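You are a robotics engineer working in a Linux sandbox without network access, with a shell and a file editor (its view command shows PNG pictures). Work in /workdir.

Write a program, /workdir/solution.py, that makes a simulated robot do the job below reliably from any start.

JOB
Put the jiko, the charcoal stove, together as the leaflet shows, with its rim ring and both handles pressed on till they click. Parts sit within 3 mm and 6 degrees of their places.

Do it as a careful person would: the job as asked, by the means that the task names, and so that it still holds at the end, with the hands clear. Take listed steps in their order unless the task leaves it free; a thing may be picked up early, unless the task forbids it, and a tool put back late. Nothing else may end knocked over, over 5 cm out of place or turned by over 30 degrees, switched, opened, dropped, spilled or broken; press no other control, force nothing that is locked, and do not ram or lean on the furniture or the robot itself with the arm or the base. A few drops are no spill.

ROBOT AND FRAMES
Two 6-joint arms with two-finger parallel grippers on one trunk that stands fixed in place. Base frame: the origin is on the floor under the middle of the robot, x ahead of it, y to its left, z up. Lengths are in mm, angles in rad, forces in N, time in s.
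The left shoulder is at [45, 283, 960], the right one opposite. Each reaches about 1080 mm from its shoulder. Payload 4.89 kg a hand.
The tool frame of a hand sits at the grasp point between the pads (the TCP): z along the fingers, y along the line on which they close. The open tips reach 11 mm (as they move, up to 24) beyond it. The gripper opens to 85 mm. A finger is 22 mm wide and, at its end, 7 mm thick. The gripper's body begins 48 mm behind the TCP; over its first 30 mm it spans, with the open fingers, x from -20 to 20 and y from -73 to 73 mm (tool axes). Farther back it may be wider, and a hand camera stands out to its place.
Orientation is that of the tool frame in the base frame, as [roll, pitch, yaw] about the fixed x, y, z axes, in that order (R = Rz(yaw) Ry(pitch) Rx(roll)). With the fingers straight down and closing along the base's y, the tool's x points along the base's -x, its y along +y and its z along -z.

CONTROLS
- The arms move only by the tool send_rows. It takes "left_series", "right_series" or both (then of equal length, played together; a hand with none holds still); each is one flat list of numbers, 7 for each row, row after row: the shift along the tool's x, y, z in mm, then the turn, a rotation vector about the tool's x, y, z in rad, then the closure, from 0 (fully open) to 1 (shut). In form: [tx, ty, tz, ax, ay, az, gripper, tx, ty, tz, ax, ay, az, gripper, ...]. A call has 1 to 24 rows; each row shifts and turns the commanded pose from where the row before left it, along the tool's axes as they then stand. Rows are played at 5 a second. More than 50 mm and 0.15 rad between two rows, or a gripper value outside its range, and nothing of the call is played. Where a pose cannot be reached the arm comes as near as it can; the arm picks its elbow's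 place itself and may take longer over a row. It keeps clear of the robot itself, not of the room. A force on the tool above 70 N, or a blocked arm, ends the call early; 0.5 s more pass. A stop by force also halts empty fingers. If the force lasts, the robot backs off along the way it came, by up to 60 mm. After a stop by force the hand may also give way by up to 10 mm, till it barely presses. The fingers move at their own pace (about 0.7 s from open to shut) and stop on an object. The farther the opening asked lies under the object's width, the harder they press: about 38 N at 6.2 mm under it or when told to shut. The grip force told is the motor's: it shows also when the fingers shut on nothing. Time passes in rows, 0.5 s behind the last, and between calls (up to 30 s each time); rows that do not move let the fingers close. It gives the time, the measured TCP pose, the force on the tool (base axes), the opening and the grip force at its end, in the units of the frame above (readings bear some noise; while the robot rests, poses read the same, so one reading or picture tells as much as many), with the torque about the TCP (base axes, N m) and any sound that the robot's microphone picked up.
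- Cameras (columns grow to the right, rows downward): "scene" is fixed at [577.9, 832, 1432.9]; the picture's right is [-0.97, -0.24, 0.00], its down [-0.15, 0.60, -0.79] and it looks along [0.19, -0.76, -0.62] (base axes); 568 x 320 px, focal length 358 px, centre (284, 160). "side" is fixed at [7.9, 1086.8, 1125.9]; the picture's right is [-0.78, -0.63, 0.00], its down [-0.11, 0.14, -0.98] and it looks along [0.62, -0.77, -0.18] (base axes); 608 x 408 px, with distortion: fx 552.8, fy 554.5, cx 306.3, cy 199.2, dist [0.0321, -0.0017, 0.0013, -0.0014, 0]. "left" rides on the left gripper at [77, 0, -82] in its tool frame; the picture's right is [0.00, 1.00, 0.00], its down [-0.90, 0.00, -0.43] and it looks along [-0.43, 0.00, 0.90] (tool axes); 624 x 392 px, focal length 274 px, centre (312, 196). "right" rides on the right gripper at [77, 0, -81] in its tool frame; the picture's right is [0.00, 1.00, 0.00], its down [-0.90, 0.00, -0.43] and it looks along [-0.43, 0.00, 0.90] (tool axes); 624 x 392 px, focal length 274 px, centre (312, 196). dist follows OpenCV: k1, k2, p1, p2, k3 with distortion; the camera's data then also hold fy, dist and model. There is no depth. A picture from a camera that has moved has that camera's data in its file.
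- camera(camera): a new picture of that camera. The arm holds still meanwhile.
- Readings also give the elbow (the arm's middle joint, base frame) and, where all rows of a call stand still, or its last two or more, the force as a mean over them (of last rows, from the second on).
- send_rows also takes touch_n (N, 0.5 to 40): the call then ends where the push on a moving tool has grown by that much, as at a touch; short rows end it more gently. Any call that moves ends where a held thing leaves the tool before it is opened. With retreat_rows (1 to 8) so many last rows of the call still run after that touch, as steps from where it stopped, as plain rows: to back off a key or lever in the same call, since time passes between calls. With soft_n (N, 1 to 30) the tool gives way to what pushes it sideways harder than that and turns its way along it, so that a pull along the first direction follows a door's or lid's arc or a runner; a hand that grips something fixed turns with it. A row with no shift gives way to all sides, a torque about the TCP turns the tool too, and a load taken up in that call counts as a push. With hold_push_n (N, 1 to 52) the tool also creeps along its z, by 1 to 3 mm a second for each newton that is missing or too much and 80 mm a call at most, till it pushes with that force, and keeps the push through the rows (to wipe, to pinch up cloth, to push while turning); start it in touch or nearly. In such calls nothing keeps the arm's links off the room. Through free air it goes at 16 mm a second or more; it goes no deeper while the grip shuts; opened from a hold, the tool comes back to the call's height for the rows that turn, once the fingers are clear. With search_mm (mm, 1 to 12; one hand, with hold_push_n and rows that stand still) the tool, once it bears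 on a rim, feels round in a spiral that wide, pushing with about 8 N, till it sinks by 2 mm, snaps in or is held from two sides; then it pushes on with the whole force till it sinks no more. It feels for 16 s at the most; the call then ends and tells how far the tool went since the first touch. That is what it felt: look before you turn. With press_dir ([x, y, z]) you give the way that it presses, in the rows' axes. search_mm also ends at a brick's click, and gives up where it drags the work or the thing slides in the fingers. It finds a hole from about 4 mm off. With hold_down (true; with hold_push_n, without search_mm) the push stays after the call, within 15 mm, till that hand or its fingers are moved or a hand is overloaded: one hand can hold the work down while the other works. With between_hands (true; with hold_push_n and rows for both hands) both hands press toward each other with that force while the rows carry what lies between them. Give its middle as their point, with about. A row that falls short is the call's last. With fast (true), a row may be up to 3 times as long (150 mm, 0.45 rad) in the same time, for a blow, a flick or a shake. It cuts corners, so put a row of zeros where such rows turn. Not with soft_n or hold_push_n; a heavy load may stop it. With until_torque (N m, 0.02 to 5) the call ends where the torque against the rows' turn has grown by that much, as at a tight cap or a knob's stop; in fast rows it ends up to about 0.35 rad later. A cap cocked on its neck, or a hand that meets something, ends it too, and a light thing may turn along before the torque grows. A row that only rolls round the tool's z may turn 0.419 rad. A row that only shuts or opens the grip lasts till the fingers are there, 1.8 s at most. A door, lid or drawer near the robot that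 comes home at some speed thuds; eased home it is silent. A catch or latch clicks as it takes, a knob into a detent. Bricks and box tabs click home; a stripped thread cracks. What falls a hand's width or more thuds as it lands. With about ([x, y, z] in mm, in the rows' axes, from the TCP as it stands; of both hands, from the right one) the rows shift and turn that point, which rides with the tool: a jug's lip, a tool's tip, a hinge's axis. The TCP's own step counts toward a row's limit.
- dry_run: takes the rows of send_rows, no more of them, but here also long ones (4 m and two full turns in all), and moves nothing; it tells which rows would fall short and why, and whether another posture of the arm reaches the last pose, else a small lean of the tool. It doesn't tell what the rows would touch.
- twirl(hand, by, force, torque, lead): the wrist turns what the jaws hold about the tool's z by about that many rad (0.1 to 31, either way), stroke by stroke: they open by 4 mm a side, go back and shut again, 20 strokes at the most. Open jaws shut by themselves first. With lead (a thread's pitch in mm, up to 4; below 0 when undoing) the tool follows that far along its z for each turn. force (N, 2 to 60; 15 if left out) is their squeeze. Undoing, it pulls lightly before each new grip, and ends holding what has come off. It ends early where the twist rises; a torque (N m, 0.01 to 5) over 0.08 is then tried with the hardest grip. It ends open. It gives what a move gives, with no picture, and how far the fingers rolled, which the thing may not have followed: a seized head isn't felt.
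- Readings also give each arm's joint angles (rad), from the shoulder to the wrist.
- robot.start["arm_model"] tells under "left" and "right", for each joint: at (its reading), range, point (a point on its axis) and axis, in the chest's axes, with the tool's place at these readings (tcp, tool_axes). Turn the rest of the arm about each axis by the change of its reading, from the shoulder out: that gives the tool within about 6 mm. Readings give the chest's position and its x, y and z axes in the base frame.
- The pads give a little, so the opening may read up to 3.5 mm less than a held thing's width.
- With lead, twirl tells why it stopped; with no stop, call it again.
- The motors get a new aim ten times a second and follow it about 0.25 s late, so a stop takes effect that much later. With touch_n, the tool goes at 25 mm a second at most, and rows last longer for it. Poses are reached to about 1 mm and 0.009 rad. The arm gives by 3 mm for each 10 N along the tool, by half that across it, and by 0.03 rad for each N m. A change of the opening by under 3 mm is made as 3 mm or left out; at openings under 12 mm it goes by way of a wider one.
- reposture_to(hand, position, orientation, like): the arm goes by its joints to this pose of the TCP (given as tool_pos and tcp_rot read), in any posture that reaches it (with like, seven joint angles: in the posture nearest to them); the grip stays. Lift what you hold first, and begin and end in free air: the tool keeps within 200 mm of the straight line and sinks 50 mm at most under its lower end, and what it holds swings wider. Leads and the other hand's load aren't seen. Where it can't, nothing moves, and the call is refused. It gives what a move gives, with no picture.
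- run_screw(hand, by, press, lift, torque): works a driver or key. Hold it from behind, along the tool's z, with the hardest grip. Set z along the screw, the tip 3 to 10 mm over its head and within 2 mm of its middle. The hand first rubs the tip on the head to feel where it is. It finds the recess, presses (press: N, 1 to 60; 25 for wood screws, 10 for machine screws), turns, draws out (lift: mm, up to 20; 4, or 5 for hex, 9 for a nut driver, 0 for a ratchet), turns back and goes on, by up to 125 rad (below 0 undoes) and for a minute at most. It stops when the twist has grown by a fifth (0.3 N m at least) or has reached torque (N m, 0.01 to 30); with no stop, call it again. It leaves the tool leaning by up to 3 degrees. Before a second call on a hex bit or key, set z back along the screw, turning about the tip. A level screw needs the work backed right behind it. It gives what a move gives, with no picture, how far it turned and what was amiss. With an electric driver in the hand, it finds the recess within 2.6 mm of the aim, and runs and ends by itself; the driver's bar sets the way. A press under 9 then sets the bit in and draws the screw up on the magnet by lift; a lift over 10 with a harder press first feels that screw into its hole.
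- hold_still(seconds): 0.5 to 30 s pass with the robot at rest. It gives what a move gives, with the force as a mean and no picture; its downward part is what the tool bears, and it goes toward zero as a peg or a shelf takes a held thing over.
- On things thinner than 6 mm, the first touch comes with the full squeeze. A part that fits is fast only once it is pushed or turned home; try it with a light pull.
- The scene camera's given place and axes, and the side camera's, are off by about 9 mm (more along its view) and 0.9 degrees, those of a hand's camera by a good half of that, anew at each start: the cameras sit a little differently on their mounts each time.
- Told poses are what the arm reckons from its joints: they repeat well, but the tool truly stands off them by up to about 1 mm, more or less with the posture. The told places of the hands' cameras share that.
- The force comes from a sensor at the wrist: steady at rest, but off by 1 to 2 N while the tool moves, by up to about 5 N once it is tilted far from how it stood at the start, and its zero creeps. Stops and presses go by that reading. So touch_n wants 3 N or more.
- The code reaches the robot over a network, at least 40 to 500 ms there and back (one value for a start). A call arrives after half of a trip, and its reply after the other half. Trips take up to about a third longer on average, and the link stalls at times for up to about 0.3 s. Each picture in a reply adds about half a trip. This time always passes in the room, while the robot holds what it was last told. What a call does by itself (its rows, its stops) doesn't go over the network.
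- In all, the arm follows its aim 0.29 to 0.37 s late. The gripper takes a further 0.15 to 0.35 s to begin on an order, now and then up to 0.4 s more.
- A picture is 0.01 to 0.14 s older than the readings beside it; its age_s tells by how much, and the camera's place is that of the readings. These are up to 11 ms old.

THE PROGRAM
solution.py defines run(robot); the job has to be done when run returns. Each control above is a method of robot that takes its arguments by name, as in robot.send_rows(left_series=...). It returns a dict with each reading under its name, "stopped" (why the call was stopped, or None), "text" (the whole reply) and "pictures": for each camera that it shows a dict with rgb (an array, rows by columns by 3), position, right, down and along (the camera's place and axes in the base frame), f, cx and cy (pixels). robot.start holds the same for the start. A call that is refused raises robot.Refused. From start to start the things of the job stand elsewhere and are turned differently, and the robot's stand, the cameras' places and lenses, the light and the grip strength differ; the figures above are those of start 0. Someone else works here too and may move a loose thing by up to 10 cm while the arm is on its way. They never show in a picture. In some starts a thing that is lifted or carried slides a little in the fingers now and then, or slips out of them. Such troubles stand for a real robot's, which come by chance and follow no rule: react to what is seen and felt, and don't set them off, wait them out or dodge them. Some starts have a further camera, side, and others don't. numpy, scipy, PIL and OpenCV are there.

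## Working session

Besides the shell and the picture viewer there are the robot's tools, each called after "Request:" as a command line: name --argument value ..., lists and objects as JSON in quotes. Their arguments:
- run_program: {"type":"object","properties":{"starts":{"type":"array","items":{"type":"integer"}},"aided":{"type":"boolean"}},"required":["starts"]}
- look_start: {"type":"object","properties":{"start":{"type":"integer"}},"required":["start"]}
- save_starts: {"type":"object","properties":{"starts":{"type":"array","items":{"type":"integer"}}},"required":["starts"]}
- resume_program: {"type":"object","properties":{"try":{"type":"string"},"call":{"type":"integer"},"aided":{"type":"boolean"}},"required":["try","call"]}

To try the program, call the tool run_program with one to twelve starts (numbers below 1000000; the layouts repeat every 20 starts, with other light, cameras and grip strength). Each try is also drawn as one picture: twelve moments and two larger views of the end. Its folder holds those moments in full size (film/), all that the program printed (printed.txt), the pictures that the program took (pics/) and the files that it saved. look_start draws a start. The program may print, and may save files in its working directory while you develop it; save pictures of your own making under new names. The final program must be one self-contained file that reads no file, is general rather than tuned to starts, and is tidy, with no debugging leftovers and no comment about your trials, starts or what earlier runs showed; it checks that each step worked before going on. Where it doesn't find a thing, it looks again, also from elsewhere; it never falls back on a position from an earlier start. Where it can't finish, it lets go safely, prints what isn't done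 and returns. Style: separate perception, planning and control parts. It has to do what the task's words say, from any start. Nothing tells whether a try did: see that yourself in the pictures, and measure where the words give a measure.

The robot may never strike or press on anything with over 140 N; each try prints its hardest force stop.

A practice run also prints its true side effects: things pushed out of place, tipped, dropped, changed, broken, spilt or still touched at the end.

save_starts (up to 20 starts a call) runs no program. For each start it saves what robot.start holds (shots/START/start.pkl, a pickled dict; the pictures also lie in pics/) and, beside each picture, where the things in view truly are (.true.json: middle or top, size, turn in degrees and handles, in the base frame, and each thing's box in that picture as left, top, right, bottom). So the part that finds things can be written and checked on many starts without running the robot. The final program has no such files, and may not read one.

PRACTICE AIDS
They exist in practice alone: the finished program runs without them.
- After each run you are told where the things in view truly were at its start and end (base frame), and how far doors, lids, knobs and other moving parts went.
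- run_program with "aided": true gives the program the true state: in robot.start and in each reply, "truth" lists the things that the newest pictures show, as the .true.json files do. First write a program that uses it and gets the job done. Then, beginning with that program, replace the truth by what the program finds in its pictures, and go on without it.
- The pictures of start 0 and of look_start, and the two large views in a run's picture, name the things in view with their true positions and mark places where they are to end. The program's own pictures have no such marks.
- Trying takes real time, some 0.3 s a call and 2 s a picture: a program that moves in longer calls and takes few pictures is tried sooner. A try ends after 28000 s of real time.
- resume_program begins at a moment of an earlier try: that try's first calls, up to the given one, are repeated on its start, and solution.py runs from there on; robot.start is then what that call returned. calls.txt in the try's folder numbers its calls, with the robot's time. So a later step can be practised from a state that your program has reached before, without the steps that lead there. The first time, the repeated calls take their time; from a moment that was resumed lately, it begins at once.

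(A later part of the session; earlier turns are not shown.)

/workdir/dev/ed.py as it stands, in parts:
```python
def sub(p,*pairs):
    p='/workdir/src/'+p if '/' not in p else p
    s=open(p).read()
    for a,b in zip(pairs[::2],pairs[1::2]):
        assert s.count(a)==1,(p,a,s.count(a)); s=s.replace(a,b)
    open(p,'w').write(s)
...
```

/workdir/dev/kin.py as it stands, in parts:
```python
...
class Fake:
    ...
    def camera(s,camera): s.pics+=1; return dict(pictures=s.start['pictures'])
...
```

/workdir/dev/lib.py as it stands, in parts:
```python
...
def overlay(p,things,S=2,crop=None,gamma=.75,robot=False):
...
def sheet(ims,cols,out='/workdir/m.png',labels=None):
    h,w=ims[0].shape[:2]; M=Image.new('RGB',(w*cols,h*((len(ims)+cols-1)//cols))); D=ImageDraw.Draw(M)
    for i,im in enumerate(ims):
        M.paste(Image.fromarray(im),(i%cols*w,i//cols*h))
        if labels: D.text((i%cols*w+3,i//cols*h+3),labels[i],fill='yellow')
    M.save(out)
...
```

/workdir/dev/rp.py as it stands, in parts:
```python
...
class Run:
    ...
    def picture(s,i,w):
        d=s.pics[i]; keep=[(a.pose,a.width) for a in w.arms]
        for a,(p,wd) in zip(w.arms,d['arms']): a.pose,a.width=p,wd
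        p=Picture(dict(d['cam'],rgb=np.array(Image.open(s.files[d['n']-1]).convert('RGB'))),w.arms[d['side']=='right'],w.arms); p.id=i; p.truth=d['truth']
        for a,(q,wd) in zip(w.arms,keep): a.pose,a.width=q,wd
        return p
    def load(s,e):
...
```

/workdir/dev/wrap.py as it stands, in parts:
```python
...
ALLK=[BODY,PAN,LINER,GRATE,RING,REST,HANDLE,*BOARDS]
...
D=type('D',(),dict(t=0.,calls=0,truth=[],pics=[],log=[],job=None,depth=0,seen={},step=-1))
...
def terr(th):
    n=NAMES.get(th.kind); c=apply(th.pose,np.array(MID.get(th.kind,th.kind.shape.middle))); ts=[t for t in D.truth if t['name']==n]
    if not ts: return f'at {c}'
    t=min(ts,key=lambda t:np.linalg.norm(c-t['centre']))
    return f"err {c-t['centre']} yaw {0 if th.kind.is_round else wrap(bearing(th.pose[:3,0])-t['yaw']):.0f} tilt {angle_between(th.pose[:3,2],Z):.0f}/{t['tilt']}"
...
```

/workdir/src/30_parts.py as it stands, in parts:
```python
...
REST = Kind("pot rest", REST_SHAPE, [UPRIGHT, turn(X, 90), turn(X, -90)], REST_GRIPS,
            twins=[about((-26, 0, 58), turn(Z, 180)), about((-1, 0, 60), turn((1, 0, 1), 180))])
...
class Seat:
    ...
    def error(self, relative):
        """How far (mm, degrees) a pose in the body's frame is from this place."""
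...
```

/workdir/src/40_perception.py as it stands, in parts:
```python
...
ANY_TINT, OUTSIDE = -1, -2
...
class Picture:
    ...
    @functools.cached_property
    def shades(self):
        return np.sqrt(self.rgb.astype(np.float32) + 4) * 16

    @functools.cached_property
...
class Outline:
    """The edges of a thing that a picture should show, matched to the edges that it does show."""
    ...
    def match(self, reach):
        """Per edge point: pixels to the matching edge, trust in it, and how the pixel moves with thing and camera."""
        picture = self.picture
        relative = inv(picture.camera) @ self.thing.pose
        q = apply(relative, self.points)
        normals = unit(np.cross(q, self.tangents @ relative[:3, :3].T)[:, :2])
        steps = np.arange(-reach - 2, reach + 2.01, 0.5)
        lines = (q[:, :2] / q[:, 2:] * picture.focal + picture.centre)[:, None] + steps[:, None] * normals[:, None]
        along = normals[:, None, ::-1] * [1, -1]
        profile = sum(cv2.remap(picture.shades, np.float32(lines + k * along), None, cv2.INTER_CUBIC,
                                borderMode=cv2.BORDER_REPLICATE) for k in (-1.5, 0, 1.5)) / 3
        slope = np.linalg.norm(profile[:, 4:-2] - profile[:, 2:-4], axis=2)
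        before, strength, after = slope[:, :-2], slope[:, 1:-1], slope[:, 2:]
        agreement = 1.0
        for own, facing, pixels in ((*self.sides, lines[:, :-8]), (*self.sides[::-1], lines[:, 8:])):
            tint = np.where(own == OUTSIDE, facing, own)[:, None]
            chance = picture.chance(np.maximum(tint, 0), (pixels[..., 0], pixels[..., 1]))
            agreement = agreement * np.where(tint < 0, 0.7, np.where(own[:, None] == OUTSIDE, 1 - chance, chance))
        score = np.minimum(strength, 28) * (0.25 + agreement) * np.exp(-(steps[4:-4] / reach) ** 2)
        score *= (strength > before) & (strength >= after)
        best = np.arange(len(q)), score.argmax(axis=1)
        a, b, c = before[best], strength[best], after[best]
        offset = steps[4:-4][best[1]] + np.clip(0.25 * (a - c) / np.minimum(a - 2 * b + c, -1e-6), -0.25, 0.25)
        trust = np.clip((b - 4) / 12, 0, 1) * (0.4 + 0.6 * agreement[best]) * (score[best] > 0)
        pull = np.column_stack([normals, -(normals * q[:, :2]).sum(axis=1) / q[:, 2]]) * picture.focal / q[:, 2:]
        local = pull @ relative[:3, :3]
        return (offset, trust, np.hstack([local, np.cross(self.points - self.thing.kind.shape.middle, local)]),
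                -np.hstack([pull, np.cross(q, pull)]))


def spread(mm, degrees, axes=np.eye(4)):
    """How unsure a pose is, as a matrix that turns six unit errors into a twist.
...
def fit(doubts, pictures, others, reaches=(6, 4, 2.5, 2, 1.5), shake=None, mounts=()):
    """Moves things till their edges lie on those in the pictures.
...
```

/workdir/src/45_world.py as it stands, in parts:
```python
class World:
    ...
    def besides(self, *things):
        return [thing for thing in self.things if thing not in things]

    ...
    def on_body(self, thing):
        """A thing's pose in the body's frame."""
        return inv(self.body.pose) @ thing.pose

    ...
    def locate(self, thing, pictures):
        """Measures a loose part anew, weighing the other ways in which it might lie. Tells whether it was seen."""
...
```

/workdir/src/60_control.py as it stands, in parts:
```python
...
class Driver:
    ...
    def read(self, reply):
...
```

```bash
cd /workdir && cat > dev/x4.py <<'E'
exec(open('/workdir/dev/rp.py').read())
ims=[];lab=[]
for run,call,name,k in (('015_start206',452,'locate',0),('015_start206',452,'locate',1),('015_start206',523,'refine',1),('015_start204',259,'refine',1),('015_start206',378,'track',0),('015_start206',376,'locate',1)):
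    r=Run(run); e=[e for e in r.log if e['call']==call and e['name']==name][-1]; w,a,ps=r.load(e)
    t=a[0][0] if isinstance(a[0],list) else a[0]
    if name!='track': getattr(w,name)(*a)
    p=ps[k]; S=int(np.clip(700/(90*p.focal/np.linalg.norm(t.middle-p.camera[:3,3])),2,8))
    ims+=[overlay(p,[],S,(t.middle,(660,660)),.6).copy(),overlay(p,[t],S,(t.middle,(660,660)),.6).copy()]; lab+=[f'{run} {call}','']
sheet(ims,4,labels=lab)
E
python dev/x4.py
```

```text
(no output)
```

View /workdir/m.png

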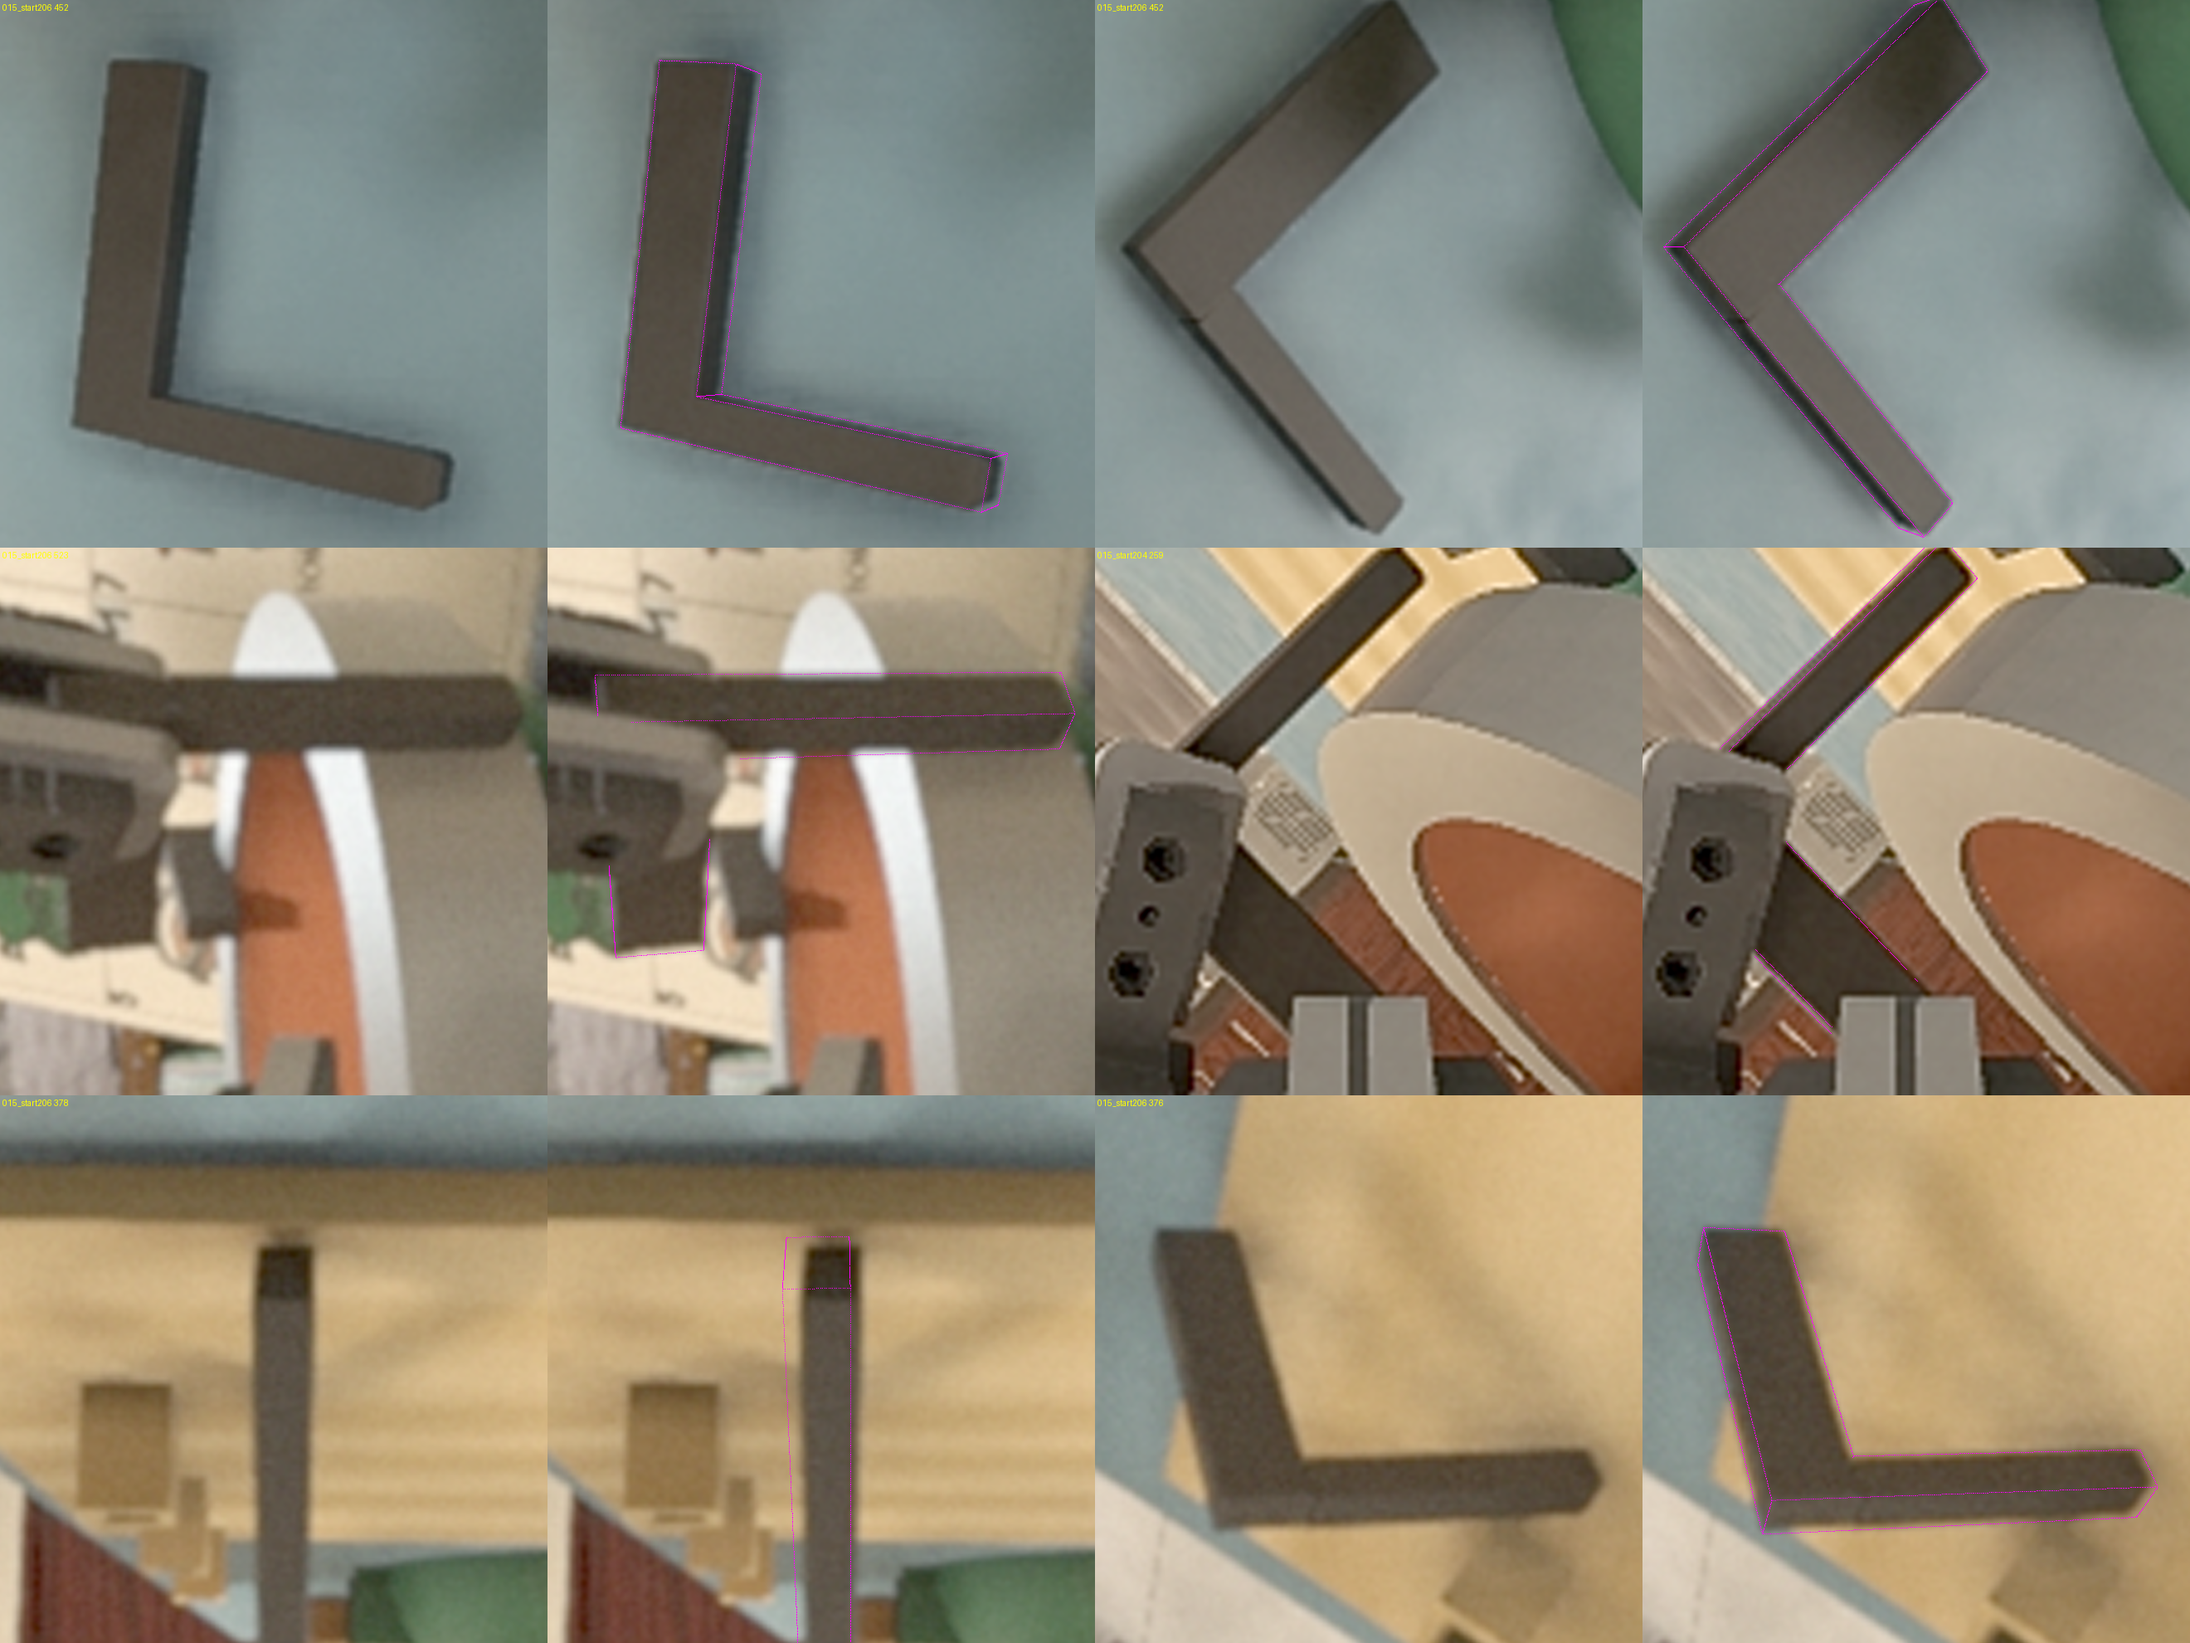

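```bash
cd /workdir && cat > dev/x5.py <<'E'
exec(open('/workdir/dev/rp.py').read())
def bias(p,t,others):
    o=Outline(p,t,others)
    if len(o.points)<10: return None
    off,tr=o.match(2.5)[:2]; s=np.where(o.sides[0]==OUTSIDE,-1,np.where(o.sides[1]==OUTSIDE,1,0))*(tr>.3)
    if (s>0).sum()+(s<0).sum()<10: return None
    return np.median((off*s)[s!=0])
for run in (200,202,203,204,205,206,207,208,209,213):
    r=Run(f'015_start{run}'); es=[e for e in r.log if e['name']=='locate' and ALLK[e['state']['things'][e['args'][0][1]][0]] is REST][:3]
    out={}
    for e in es:
        w,a,ps=r.load(e); w.locate(*a); t=a[0]; P=t.pose
        for g in (.5,1,1.6,2.2):
            for p in ps: p.__dict__['shades']=((p.rgb.astype(np.float32)+4)/255)**g*255
            t.pose=P; fit({t:spread(2,2)},ps,w.besides(t),(2.5,2,1.5))
            for p in ps:
                b=bias(p,t,w.things)
                if b is not None: out.setdefault((p.arm.side,g),[]).append(b)
    print(run,' '.join(f'{k[0][0]}{k[1]}:{np.mean(v):+.2f}' for k,v in sorted(out.items())))
E
python dev/x5.py
```

```text
200 l0.5:-0.33 l1:-0.23 l1.6:-0.15 l2.2:-0.11
202 l0.5:-0.45 l1:-0.36 l1.6:-0.29 l2.2:-0.15
203 l0.5:-0.43 l1:-0.36 l1.6:-0.19 l2.2:-0.12
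204 l0.5:-0.24 l1:-0.16 l1.6:-0.09 l2.2:-0.06
205 l0.5:-0.30 l1:-0.23 l1.6:-0.17 l2.2:-0.11
206 l0.5:-0.33 l1:-0.22 l1.6:-0.11 l2.2:-0.07
207 l0.5:-0.23 l1:-0.18 l1.6:-0.12 l2.2:-0.07
208 l0.5:-0.16 l1:-0.12 l1.6:-0.10 l2.2:-0.09
209 l0.5:-0.20 l1:-0.15 l1.6:-0.15 l2.2:-0.15
213 l0.5:-0.35 l1:-0.26 l1.6:-0.17 l2.2:-0.11
```

```bash
cd /workdir && python - <<'E'
exec(open('dev/ed.py').read())
sub('src/40_perception.py','''    def shades(self):
        return np.sqrt(self.rgb.astype(np.float32) + 4) * 16
''','''    def light(self):
        """The picture in proportion to the light, so that blur leaves an edge where it is."""
        return ((self.rgb.astype(np.float32) + 4) / 255) ** 2.2
''','''cv2.remap(picture.shades, np.float32''','''cv2.remap(picture.light, np.float32''',
'''        slope = np.linalg.norm(profile[:, 4:-2] - profile[:, 2:-4], axis=2)
        before, strength, after = slope[:, :-2], slope[:, 1:-1], slope[:, 2:]
''','''        slope, contrast = (np.linalg.norm(p[:, 4:-2] - p[:, 2:-4], axis=2) for p in (profile, 255 * np.maximum(profile, 1e-4) ** 0.23))
        before, here, after, strength = slope[:, :-2], slope[:, 1:-1], slope[:, 2:], contrast[:, 1:-1]
''','''        score *= (strength > before) & (strength >= after)''','''        score *= (here > before) & (here >= after)''',
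'''        a, b, c = before[best], strength[best], after[best]''','''        a, b, c = before[best], here[best], after[best]''',
'''np.minimum(a - 2 * b + c, -1e-6)''','''np.minimum(a - 2 * b + c, -1e-12)''',
'''np.clip((b - 4) / 12, 0, 1)''','''np.clip((strength[best] - 4) / 12, 0, 1)''')
E
cat dev/ed.py; cat dev/ts.py; cat > dev/x4.py <<'E'
exec(open('/workdir/dev/rp.py').read())
ims=[];lab=[]
for run,call,name in (('015_start202',190,'refine'),('015_start202',203,'refine'),('015_start206',177,'refine')):
    r=Run(run); e=[e for e in r.log if e['call']==call and e['name']==name][-1]; w,a,ps=r.load(e)
    t=a[0][0] if isinstance(a[0],list) else a[0]
    getattr(w,name)(*a); print(terr(t),t.seat.error(w.on_body(t)),[ (x['name'],x['centre'],x['size']) for x in D.truth if x['name'] in('iron grate','clay liner')])
    for p in ps[:2]:
        S=int(np.clip(660/(130*p.focal/np.linalg.norm(t.middle-p.camera[:3,3])),2,8))
        ims+=[overlay(p,[],S,(t.middle,(660,560)),.6).copy(),overlay(p,[t,*w.besides(t)],S,(t.middle,(660,560)),.6).copy()]; lab+=[f'{run} {call}','']
sheet(ims,4,labels=lab)
E
python dev/x4.py
```

```text
def sub(p,*pairs):
    p='/workdir/src/'+p if '/' not in p else p
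    s=open(p).read()
    for a,b in zip(pairs[::2],pairs[1::2]):
        assert s.count(a)==1,(p,a,s.count(a)); s=s.replace(a,b)
    open(p,'w').write(s)
def between(p,a,b,new):
    p='/workdir/src/'+p if '/' not in p else p
    s=open(p).read(); assert s.count(a)==1,(a,s.count(a)); i=s.index(a); j=s.index(b,i+1) if b else len(s); open(p,'w').write(s[:i]+new+s[j:])
# recall of read_scene over all survey sets
exec(open('/workdir/dev/rp.py').read())
exec(open('/workdir/dev/data.py').read())
def sets():
    for r in runs(): yield r
    for r in sorted(glob.glob('/workdir/runs/*/log.pkl')):
        n=r.split('/')[-2]
        if not os.path.exists(r.replace('log.pkl','noscene')): yield n
def get(r):
    if r.startswith('/'):
        d=load(r); arms=[Arm('left'),Arm('right')]; P=[]
        for o in d:
            for a,(p,w,m) in zip(arms,o['arms']): a.pose,a.width,a.mount=p,w,m
            p=Picture(o['pic'],arms[o['side']=='right'],arms); p.name=o['name']; p.truth=o['truth']; P.append(p)
        S=[p for p in P if p.name=='survey']; B=[p for p in P if p.name=='body']
        if '115' not in r: S=S+B[1:3]+B[4:6]
        D.truth=list({(t['name'],tuple(t['centre'])):t for p in S for t in p.truth}.values())
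        return World(arms),S
    R=Run(r); e=R.log[0]
    if e['name']!='read_scene': return None,None
    w,a,ps=R.load(e)
    if not D.truth:
        sys.path.insert(0,'/workdir/dev'); from lay import truth; D.truth=truth(int(r.split('start')[1])%20)
    return w,ps
_l=likeness
def likeness(t,p,o):
    v=_l(t,p,o); t.score=v; return v
if __name__=='__main__':
  k,n=map(int,sys.argv[1:3]); only=sys.argv[3:]
  for r in [r for r in sets() if not only or any(o in r for o in only)][k::n]:
    w,S=get(r)
    if w is None: continue
    t0=time.process_time(); w.read_scene(S); s=f'{r[-12:]:12s} {time.process_time()-t0:3.0f}s '
    for kind,cnt in ((BODY,1),(PAN,1),(LINER,1),(GRATE,1),(RING,1),(REST,3),(HANDLE,2),(BOARDS[0],1),(BOARDS[1],1)):
        ts=[t for t in w.things if t.kind is kind]; s+=f' {kind.name[:3] if kind not in (REST,RING) else kind.name[4:7]}:'
        for t in ts:
            c=apply(t.pose,np.array(MID.get(kind,kind.shape.middle))); tr=min([u for u in D.truth if u['name']==NAMES[kind]] or [dict(centre=c,tilt=0,yaw=0)],key=lambda u:np.linalg.norm(c-u['centre']))
            e=np.linalg.norm(c-tr['centre']); a=abs(angle_between(t.pose[:3,2],Z)-tr['tilt']); y=0 if kind.is_round or kind is HANDLE else abs(wrap(bearing(t.pose[:3,0])-tr['yaw']))
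            s+=f"{t.score[0]*100:.0f}"+(f'!{e:.0f},{a:.0f},{y:.0f}!' if e>5 or a>15 or y>10 else '')+' '
        s+='MISS '*(cnt-len(ts))
    print(s,flush=True)
err [ 2.2 -2.9 -2.1] yaw 0 tilt 1/0 (np.float64(2.2810315044888156), np.float64(0.6363110000017456)) [('clay liner', [846.0, -39.0, 837.0], [175.0, 175.0, 75.0]), ('iron grate', [847.0, -37.0, 827.0], [106.0, 106.0, 30.0])]
err [ 3.9  0.5 -0.8] yaw 0 tilt 4/0 (np.float64(4.635595130292045), np.float64(4.236655807203111)) [('clay liner', [846.0, -39.0, 837.0], [175.0, 175.0, 75.0]), ('iron grate', [847.0, -37.0, 827.0], [106.0, 106.0, 30.0])]
err [ 0.8 -3.3 -2.9] yaw 0 tilt 3/0 (np.float64(3.6585568500489107), np.float64(2.8921836711746143)) [('clay liner', [849.0, 39.0, 837.0], [175.0, 175.0, 75.0]), ('iron grate', [847.0, 38.0, 827.0], [106.0, 106.0, 30.0])]
```

View /workdir/m.png

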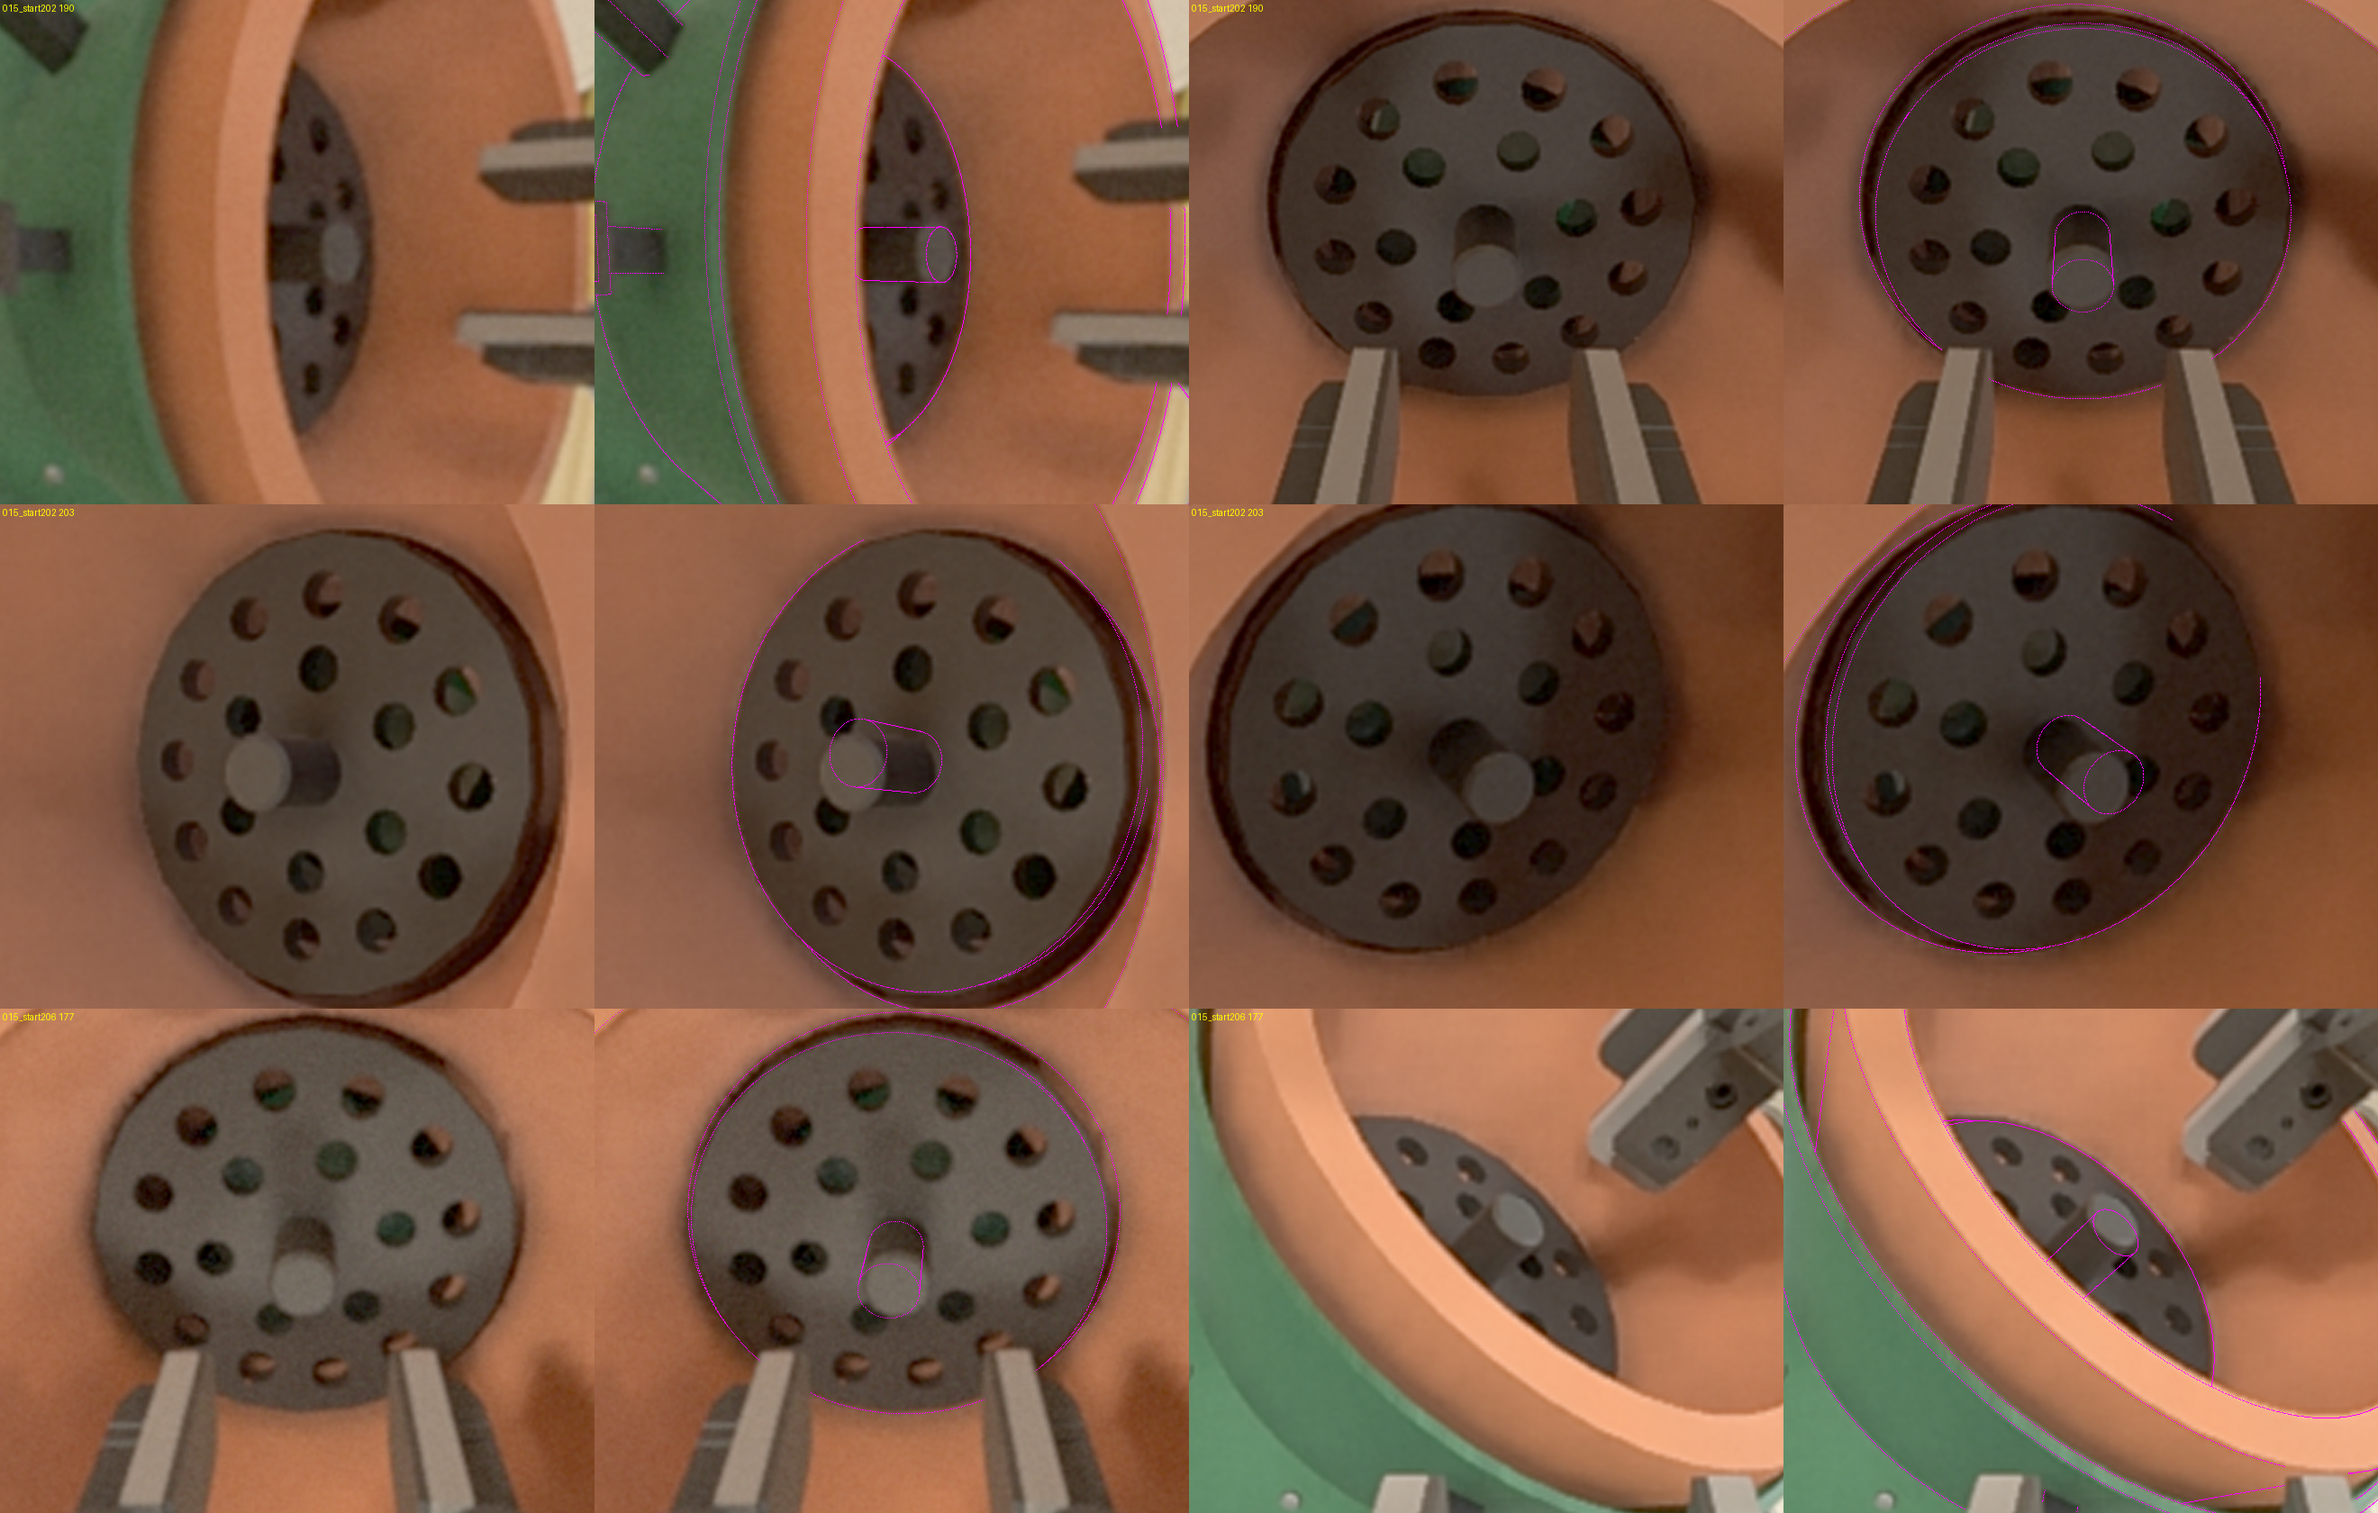

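```bash
cd /workdir && cat > dev/fin.py <<'E'
# true end offsets from the last truth seen in the log's pictures
import sys,pickle,numpy as np,glob
def show(name,T):
    b=T['jiko body'][0]; y=np.radians(b['yaw']); R=np.array([[np.cos(y),-np.sin(y)],[np.sin(y),np.cos(y)]]); ax=np.array(b['centre'][:2])-R@[0,6.9]
    if 'rim ring' in T and abs(T['rim ring'][0]['centre'][2]-864)<3: ax=(ax+T['rim ring'][0]['centre'][:2])/2
    want={'ash pan':[(0,-53.5,765)],'clay liner':[(0,0,837)],'iron grate':[(0,0,827)],'rim ring':[(0,0,864)],'pot rest':[(85*np.cos(a),85*np.sin(a),861) for a in np.radians([90,210,330])],'wooden handle':[(128.2,0,844),(-128.2,0,844)]}
    s=f'{name:14s}'
    for k,ws in want.items():
        for t in T.get(k,[]):
            c=np.r_[R.T@(np.array(t['centre'][:2])-ax),t['centre'][2]]; d=min((c-w for w in ws),key=np.linalg.norm)
            s+=f" {k.split()[-1][:4]}({d[0]:.1f},{d[1]:.1f},{d[2]:.0f}|{t['tilt']})"+('!!' if np.linalg.norm(d)>2.8 else '')
    print(s)
if __name__=='__main__':
  for f in sorted(glob.glob(f'/workdir/runs/{sys.argv[1]}*/log.pkl')):
    T={}
    for p in pickle.load(open(f,'rb'))['pics'][-4:]:
        new={}
        for t in p['truth']: new.setdefault(t['name'],[]).append(t)
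        for k,v in new.items():
            if len(v)>=len(T.get(k,[])): T[k]=v
    if 'jiko body' in T: show(f.split('/')[-2],T)
E
python dev/fin.py 01
```

```text
012_start0     pan(29.9,-105.1,40|2)!! line(305.8,78.2,-51|0)!! grat(255.1,-112.7,-63|0)!! ring(-250.0,60.5,-101|0)!! rest(-292.5,-62.0,-80|1)!! rest(-205.5,-58.5,-80|1)!! rest(-118.6,-56.0,-80|1)!! hand(321.4,89.8,-88|81)!! hand(417.9,64.4,-97|81)!!
012_start1     pan(2.0,-97.9,26|10)!! line(262.9,133.7,-51|0)!! grat(267.2,-19.2,-63|0)!! ring(-374.9,15.8,-101|0)!! rest(-293.0,-79.9,-80|1)!! rest(-208.2,-57.9,-80|1)!! rest(-124.4,-36.0,-80|1)!! hand(240.1,-41.3,-88|81)!! hand(299.9,58.0,-88|81)!!
012_start13    pan(9.0,-139.8,20|15)!! line(272.4,142.1,-51|0)!! grat(152.2,-63.6,-67|5)!! ring(-383.9,72.1,-101|0)!! rest(-295.4,-55.8,-80|1)!! rest(-208.9,-46.7,-80|1)!! rest(-122.5,-36.6,-80|1)!! hand(234.9,-4.2,-62|0)!! hand(294.1,55.3,-70|55)!!
012_start5     pan(419.5,91.7,3|0)!! line(272.5,38.7,-51|0)!! grat(232.5,-137.1,-63|0)!! ring(-244.3,20.6,-101|0)!! rest(-302.8,-101.2,-80|1)!! rest(-215.8,-103.7,-80|1)!! rest(-128.7,-105.2,-80|1)!! hand(362.8,-46.5,-94|77)!! hand(259.6,-95.3,-88|81)!!
013_start13    pan(2.0,-132.6,-6|0)!! pan(2.0,-128.6,-6|0)!! line(285.0,35.9,-51|0)!! grat(144.0,-156.1,-67|5)!! ring(-375.0,34.9,-101|0)!! rest(-304.4,-93.6,-80|1)!! rest(-217.4,-93.6,-80|1)!! rest(-130.4,-92.6,-80|1)!! hand(231.8,-119.1,-62|0)!! hand(296.8,-66.1,-70|55)!!
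014_start1     pan(1.3,1.2,0|0) line(-0.1,-0.1,0|0) grat(-0.1,-0.1,0|0) ring(-0.1,-0.1,0|0) rest(0.9,1.2,0|1) rest(0.3,-0.8,0|0) rest(-1.5,0.4,0|0) hand(-0.4,0.5,0|0) hand(0.2,-0.7,32|1)!! hand(-0.7,-0.8,32|1)!!
014_start13    pan(519.0,-62.8,-6|0)!! line(257.4,-54.1,-51|0)!! grat(155.6,-269.5,-67|5)!! ring(-390.3,-181.0,-101|0)!! rest(-287.0,-307.0,-80|1)!! rest(-201.6,-290.4,-80|1)!! rest(-116.4,-272.8,-80|1)!! hand(232.4,-192.0,-62|0)!! hand(286.1,-127.5,-70|55)!!
015_start200   pan(-0.0,0.4,0|0) line(0.1,-0.0,0|0) grat(-2.0,0.9,0|0) ring(0.1,-0.0,0|0) rest(0.2,0.7,0|0) rest(0.4,-1.8,0|1) rest(-1.4,-0.1,0|0) hand(-0.1,1.2,0|0) hand(0.3,-1.3,0|0)
015_start202   pan(-0.0,0.9,0|0) line(0.1,-0.5,0|0) grat(-0.9,-1.6,0|0) ring(0.1,0.5,0|0) rest(-307.0,-91.7,-81|3)!! rest(-221.0,-95.2,-81|3)!! rest(-133.9,-98.7,-81|3)!! hand(363.6,-94.0,-90|82)!! hand(375.1,-11.8,-92|71)!!
015_start203   pan(-0.0,1.0,0|0) line(0.0,0.5,0|0) grat(1.0,0.5,0|0) ring(0.0,0.5,0|0) rest(44.4,-72.0,-117|90)!! rest(-0.4,-1.0,0|2) rest(0.0,0.5,0|0) hand(332.8,-154.5,-88|81)!! hand(462.8,-127.5,-97|81)!!
015_start204   pan(-1.0,1.5,0|0) line(-0.0,-0.0,0|0) grat(-1.0,3.0,0|0)!! ring(-0.0,-0.0,0|0) rest(8.4,-6.5,0|0)!! rest(-1.4,0.5,0|0) rest(1.0,-0.0,0|0) hand(0.2,1.0,0|0) hand(-0.2,-1.0,0|0)
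015_start205   pan(-1.1,1.3,0|0) line(-0.9,0.9,0|0) grat(0.2,-0.0,0|0) ring(0.2,-0.0,0|0) rest(-0.1,-0.8,0|0) rest(-1.1,0.5,0|0) rest(-0.3,1.0,0|2) hand(0.1,1.2,0|0) hand(0.2,-0.3,0|0)
015_start206   pan(0.0,1.4,0|0) line(-0.0,1.0,0|0) grat(-0.0,1.0,0|0) ring(-0.1,-0.0,0|0) rest(0.6,-0.9,0|2) rest(-0.2,0.7,0|0) rest(0.4,-0.0,0|0) hand(-0.2,-0.3,0|0) hand(0.1,1.2,0|0)
015_start207   pan(-0.0,0.9,0|0) line(-1.0,1.4,0|0) grat(0.1,-0.5,0|0) ring(0.1,0.5,0|0) rest(-0.4,-0.5,0|0) rest(0.2,0.2,0|0) rest(-0.6,-1.4,0|2) hand(0.3,-0.8,0|0) hand(-0.1,0.7,0|0)
015_start208   pan(1.0,0.5,0|0) line(-0.0,1.0,0|0) grat(-0.0,-2.0,0|0) ring(-0.0,-0.0,0|0) rest(0.4,-0.5,0|0) rest(0.6,0.5,0|0) rest(-1.0,1.0,0|2) hand(-0.2,-0.0,0|0) hand(0.2,-0.0,0|0)
015_start209   pan(0.0,0.9,0|0) line(-1.0,1.5,0|0) grat(-1.1,-0.5,0|0) ring(-0.1,0.5,0|0) rest(-0.4,-0.3,0|0) rest(-0.2,-0.8,0|2) rest(0.4,0.5,0|1) hand(0.1,0.7,0|0) hand(-0.3,-0.8,0|0)
015_start213   pan(-0.0,1.4,0|0) line(0.0,2.0,0|0) grat(-0.9,-0.1,0|0) ring(0.1,-0.0,0|0) rest(0.2,0.7,0|0) rest(0.4,0.2,0|0) rest(-0.4,1.0,0|0) hand(-0.1,0.2,0|0) hand(0.2,0.7,0|0)
```

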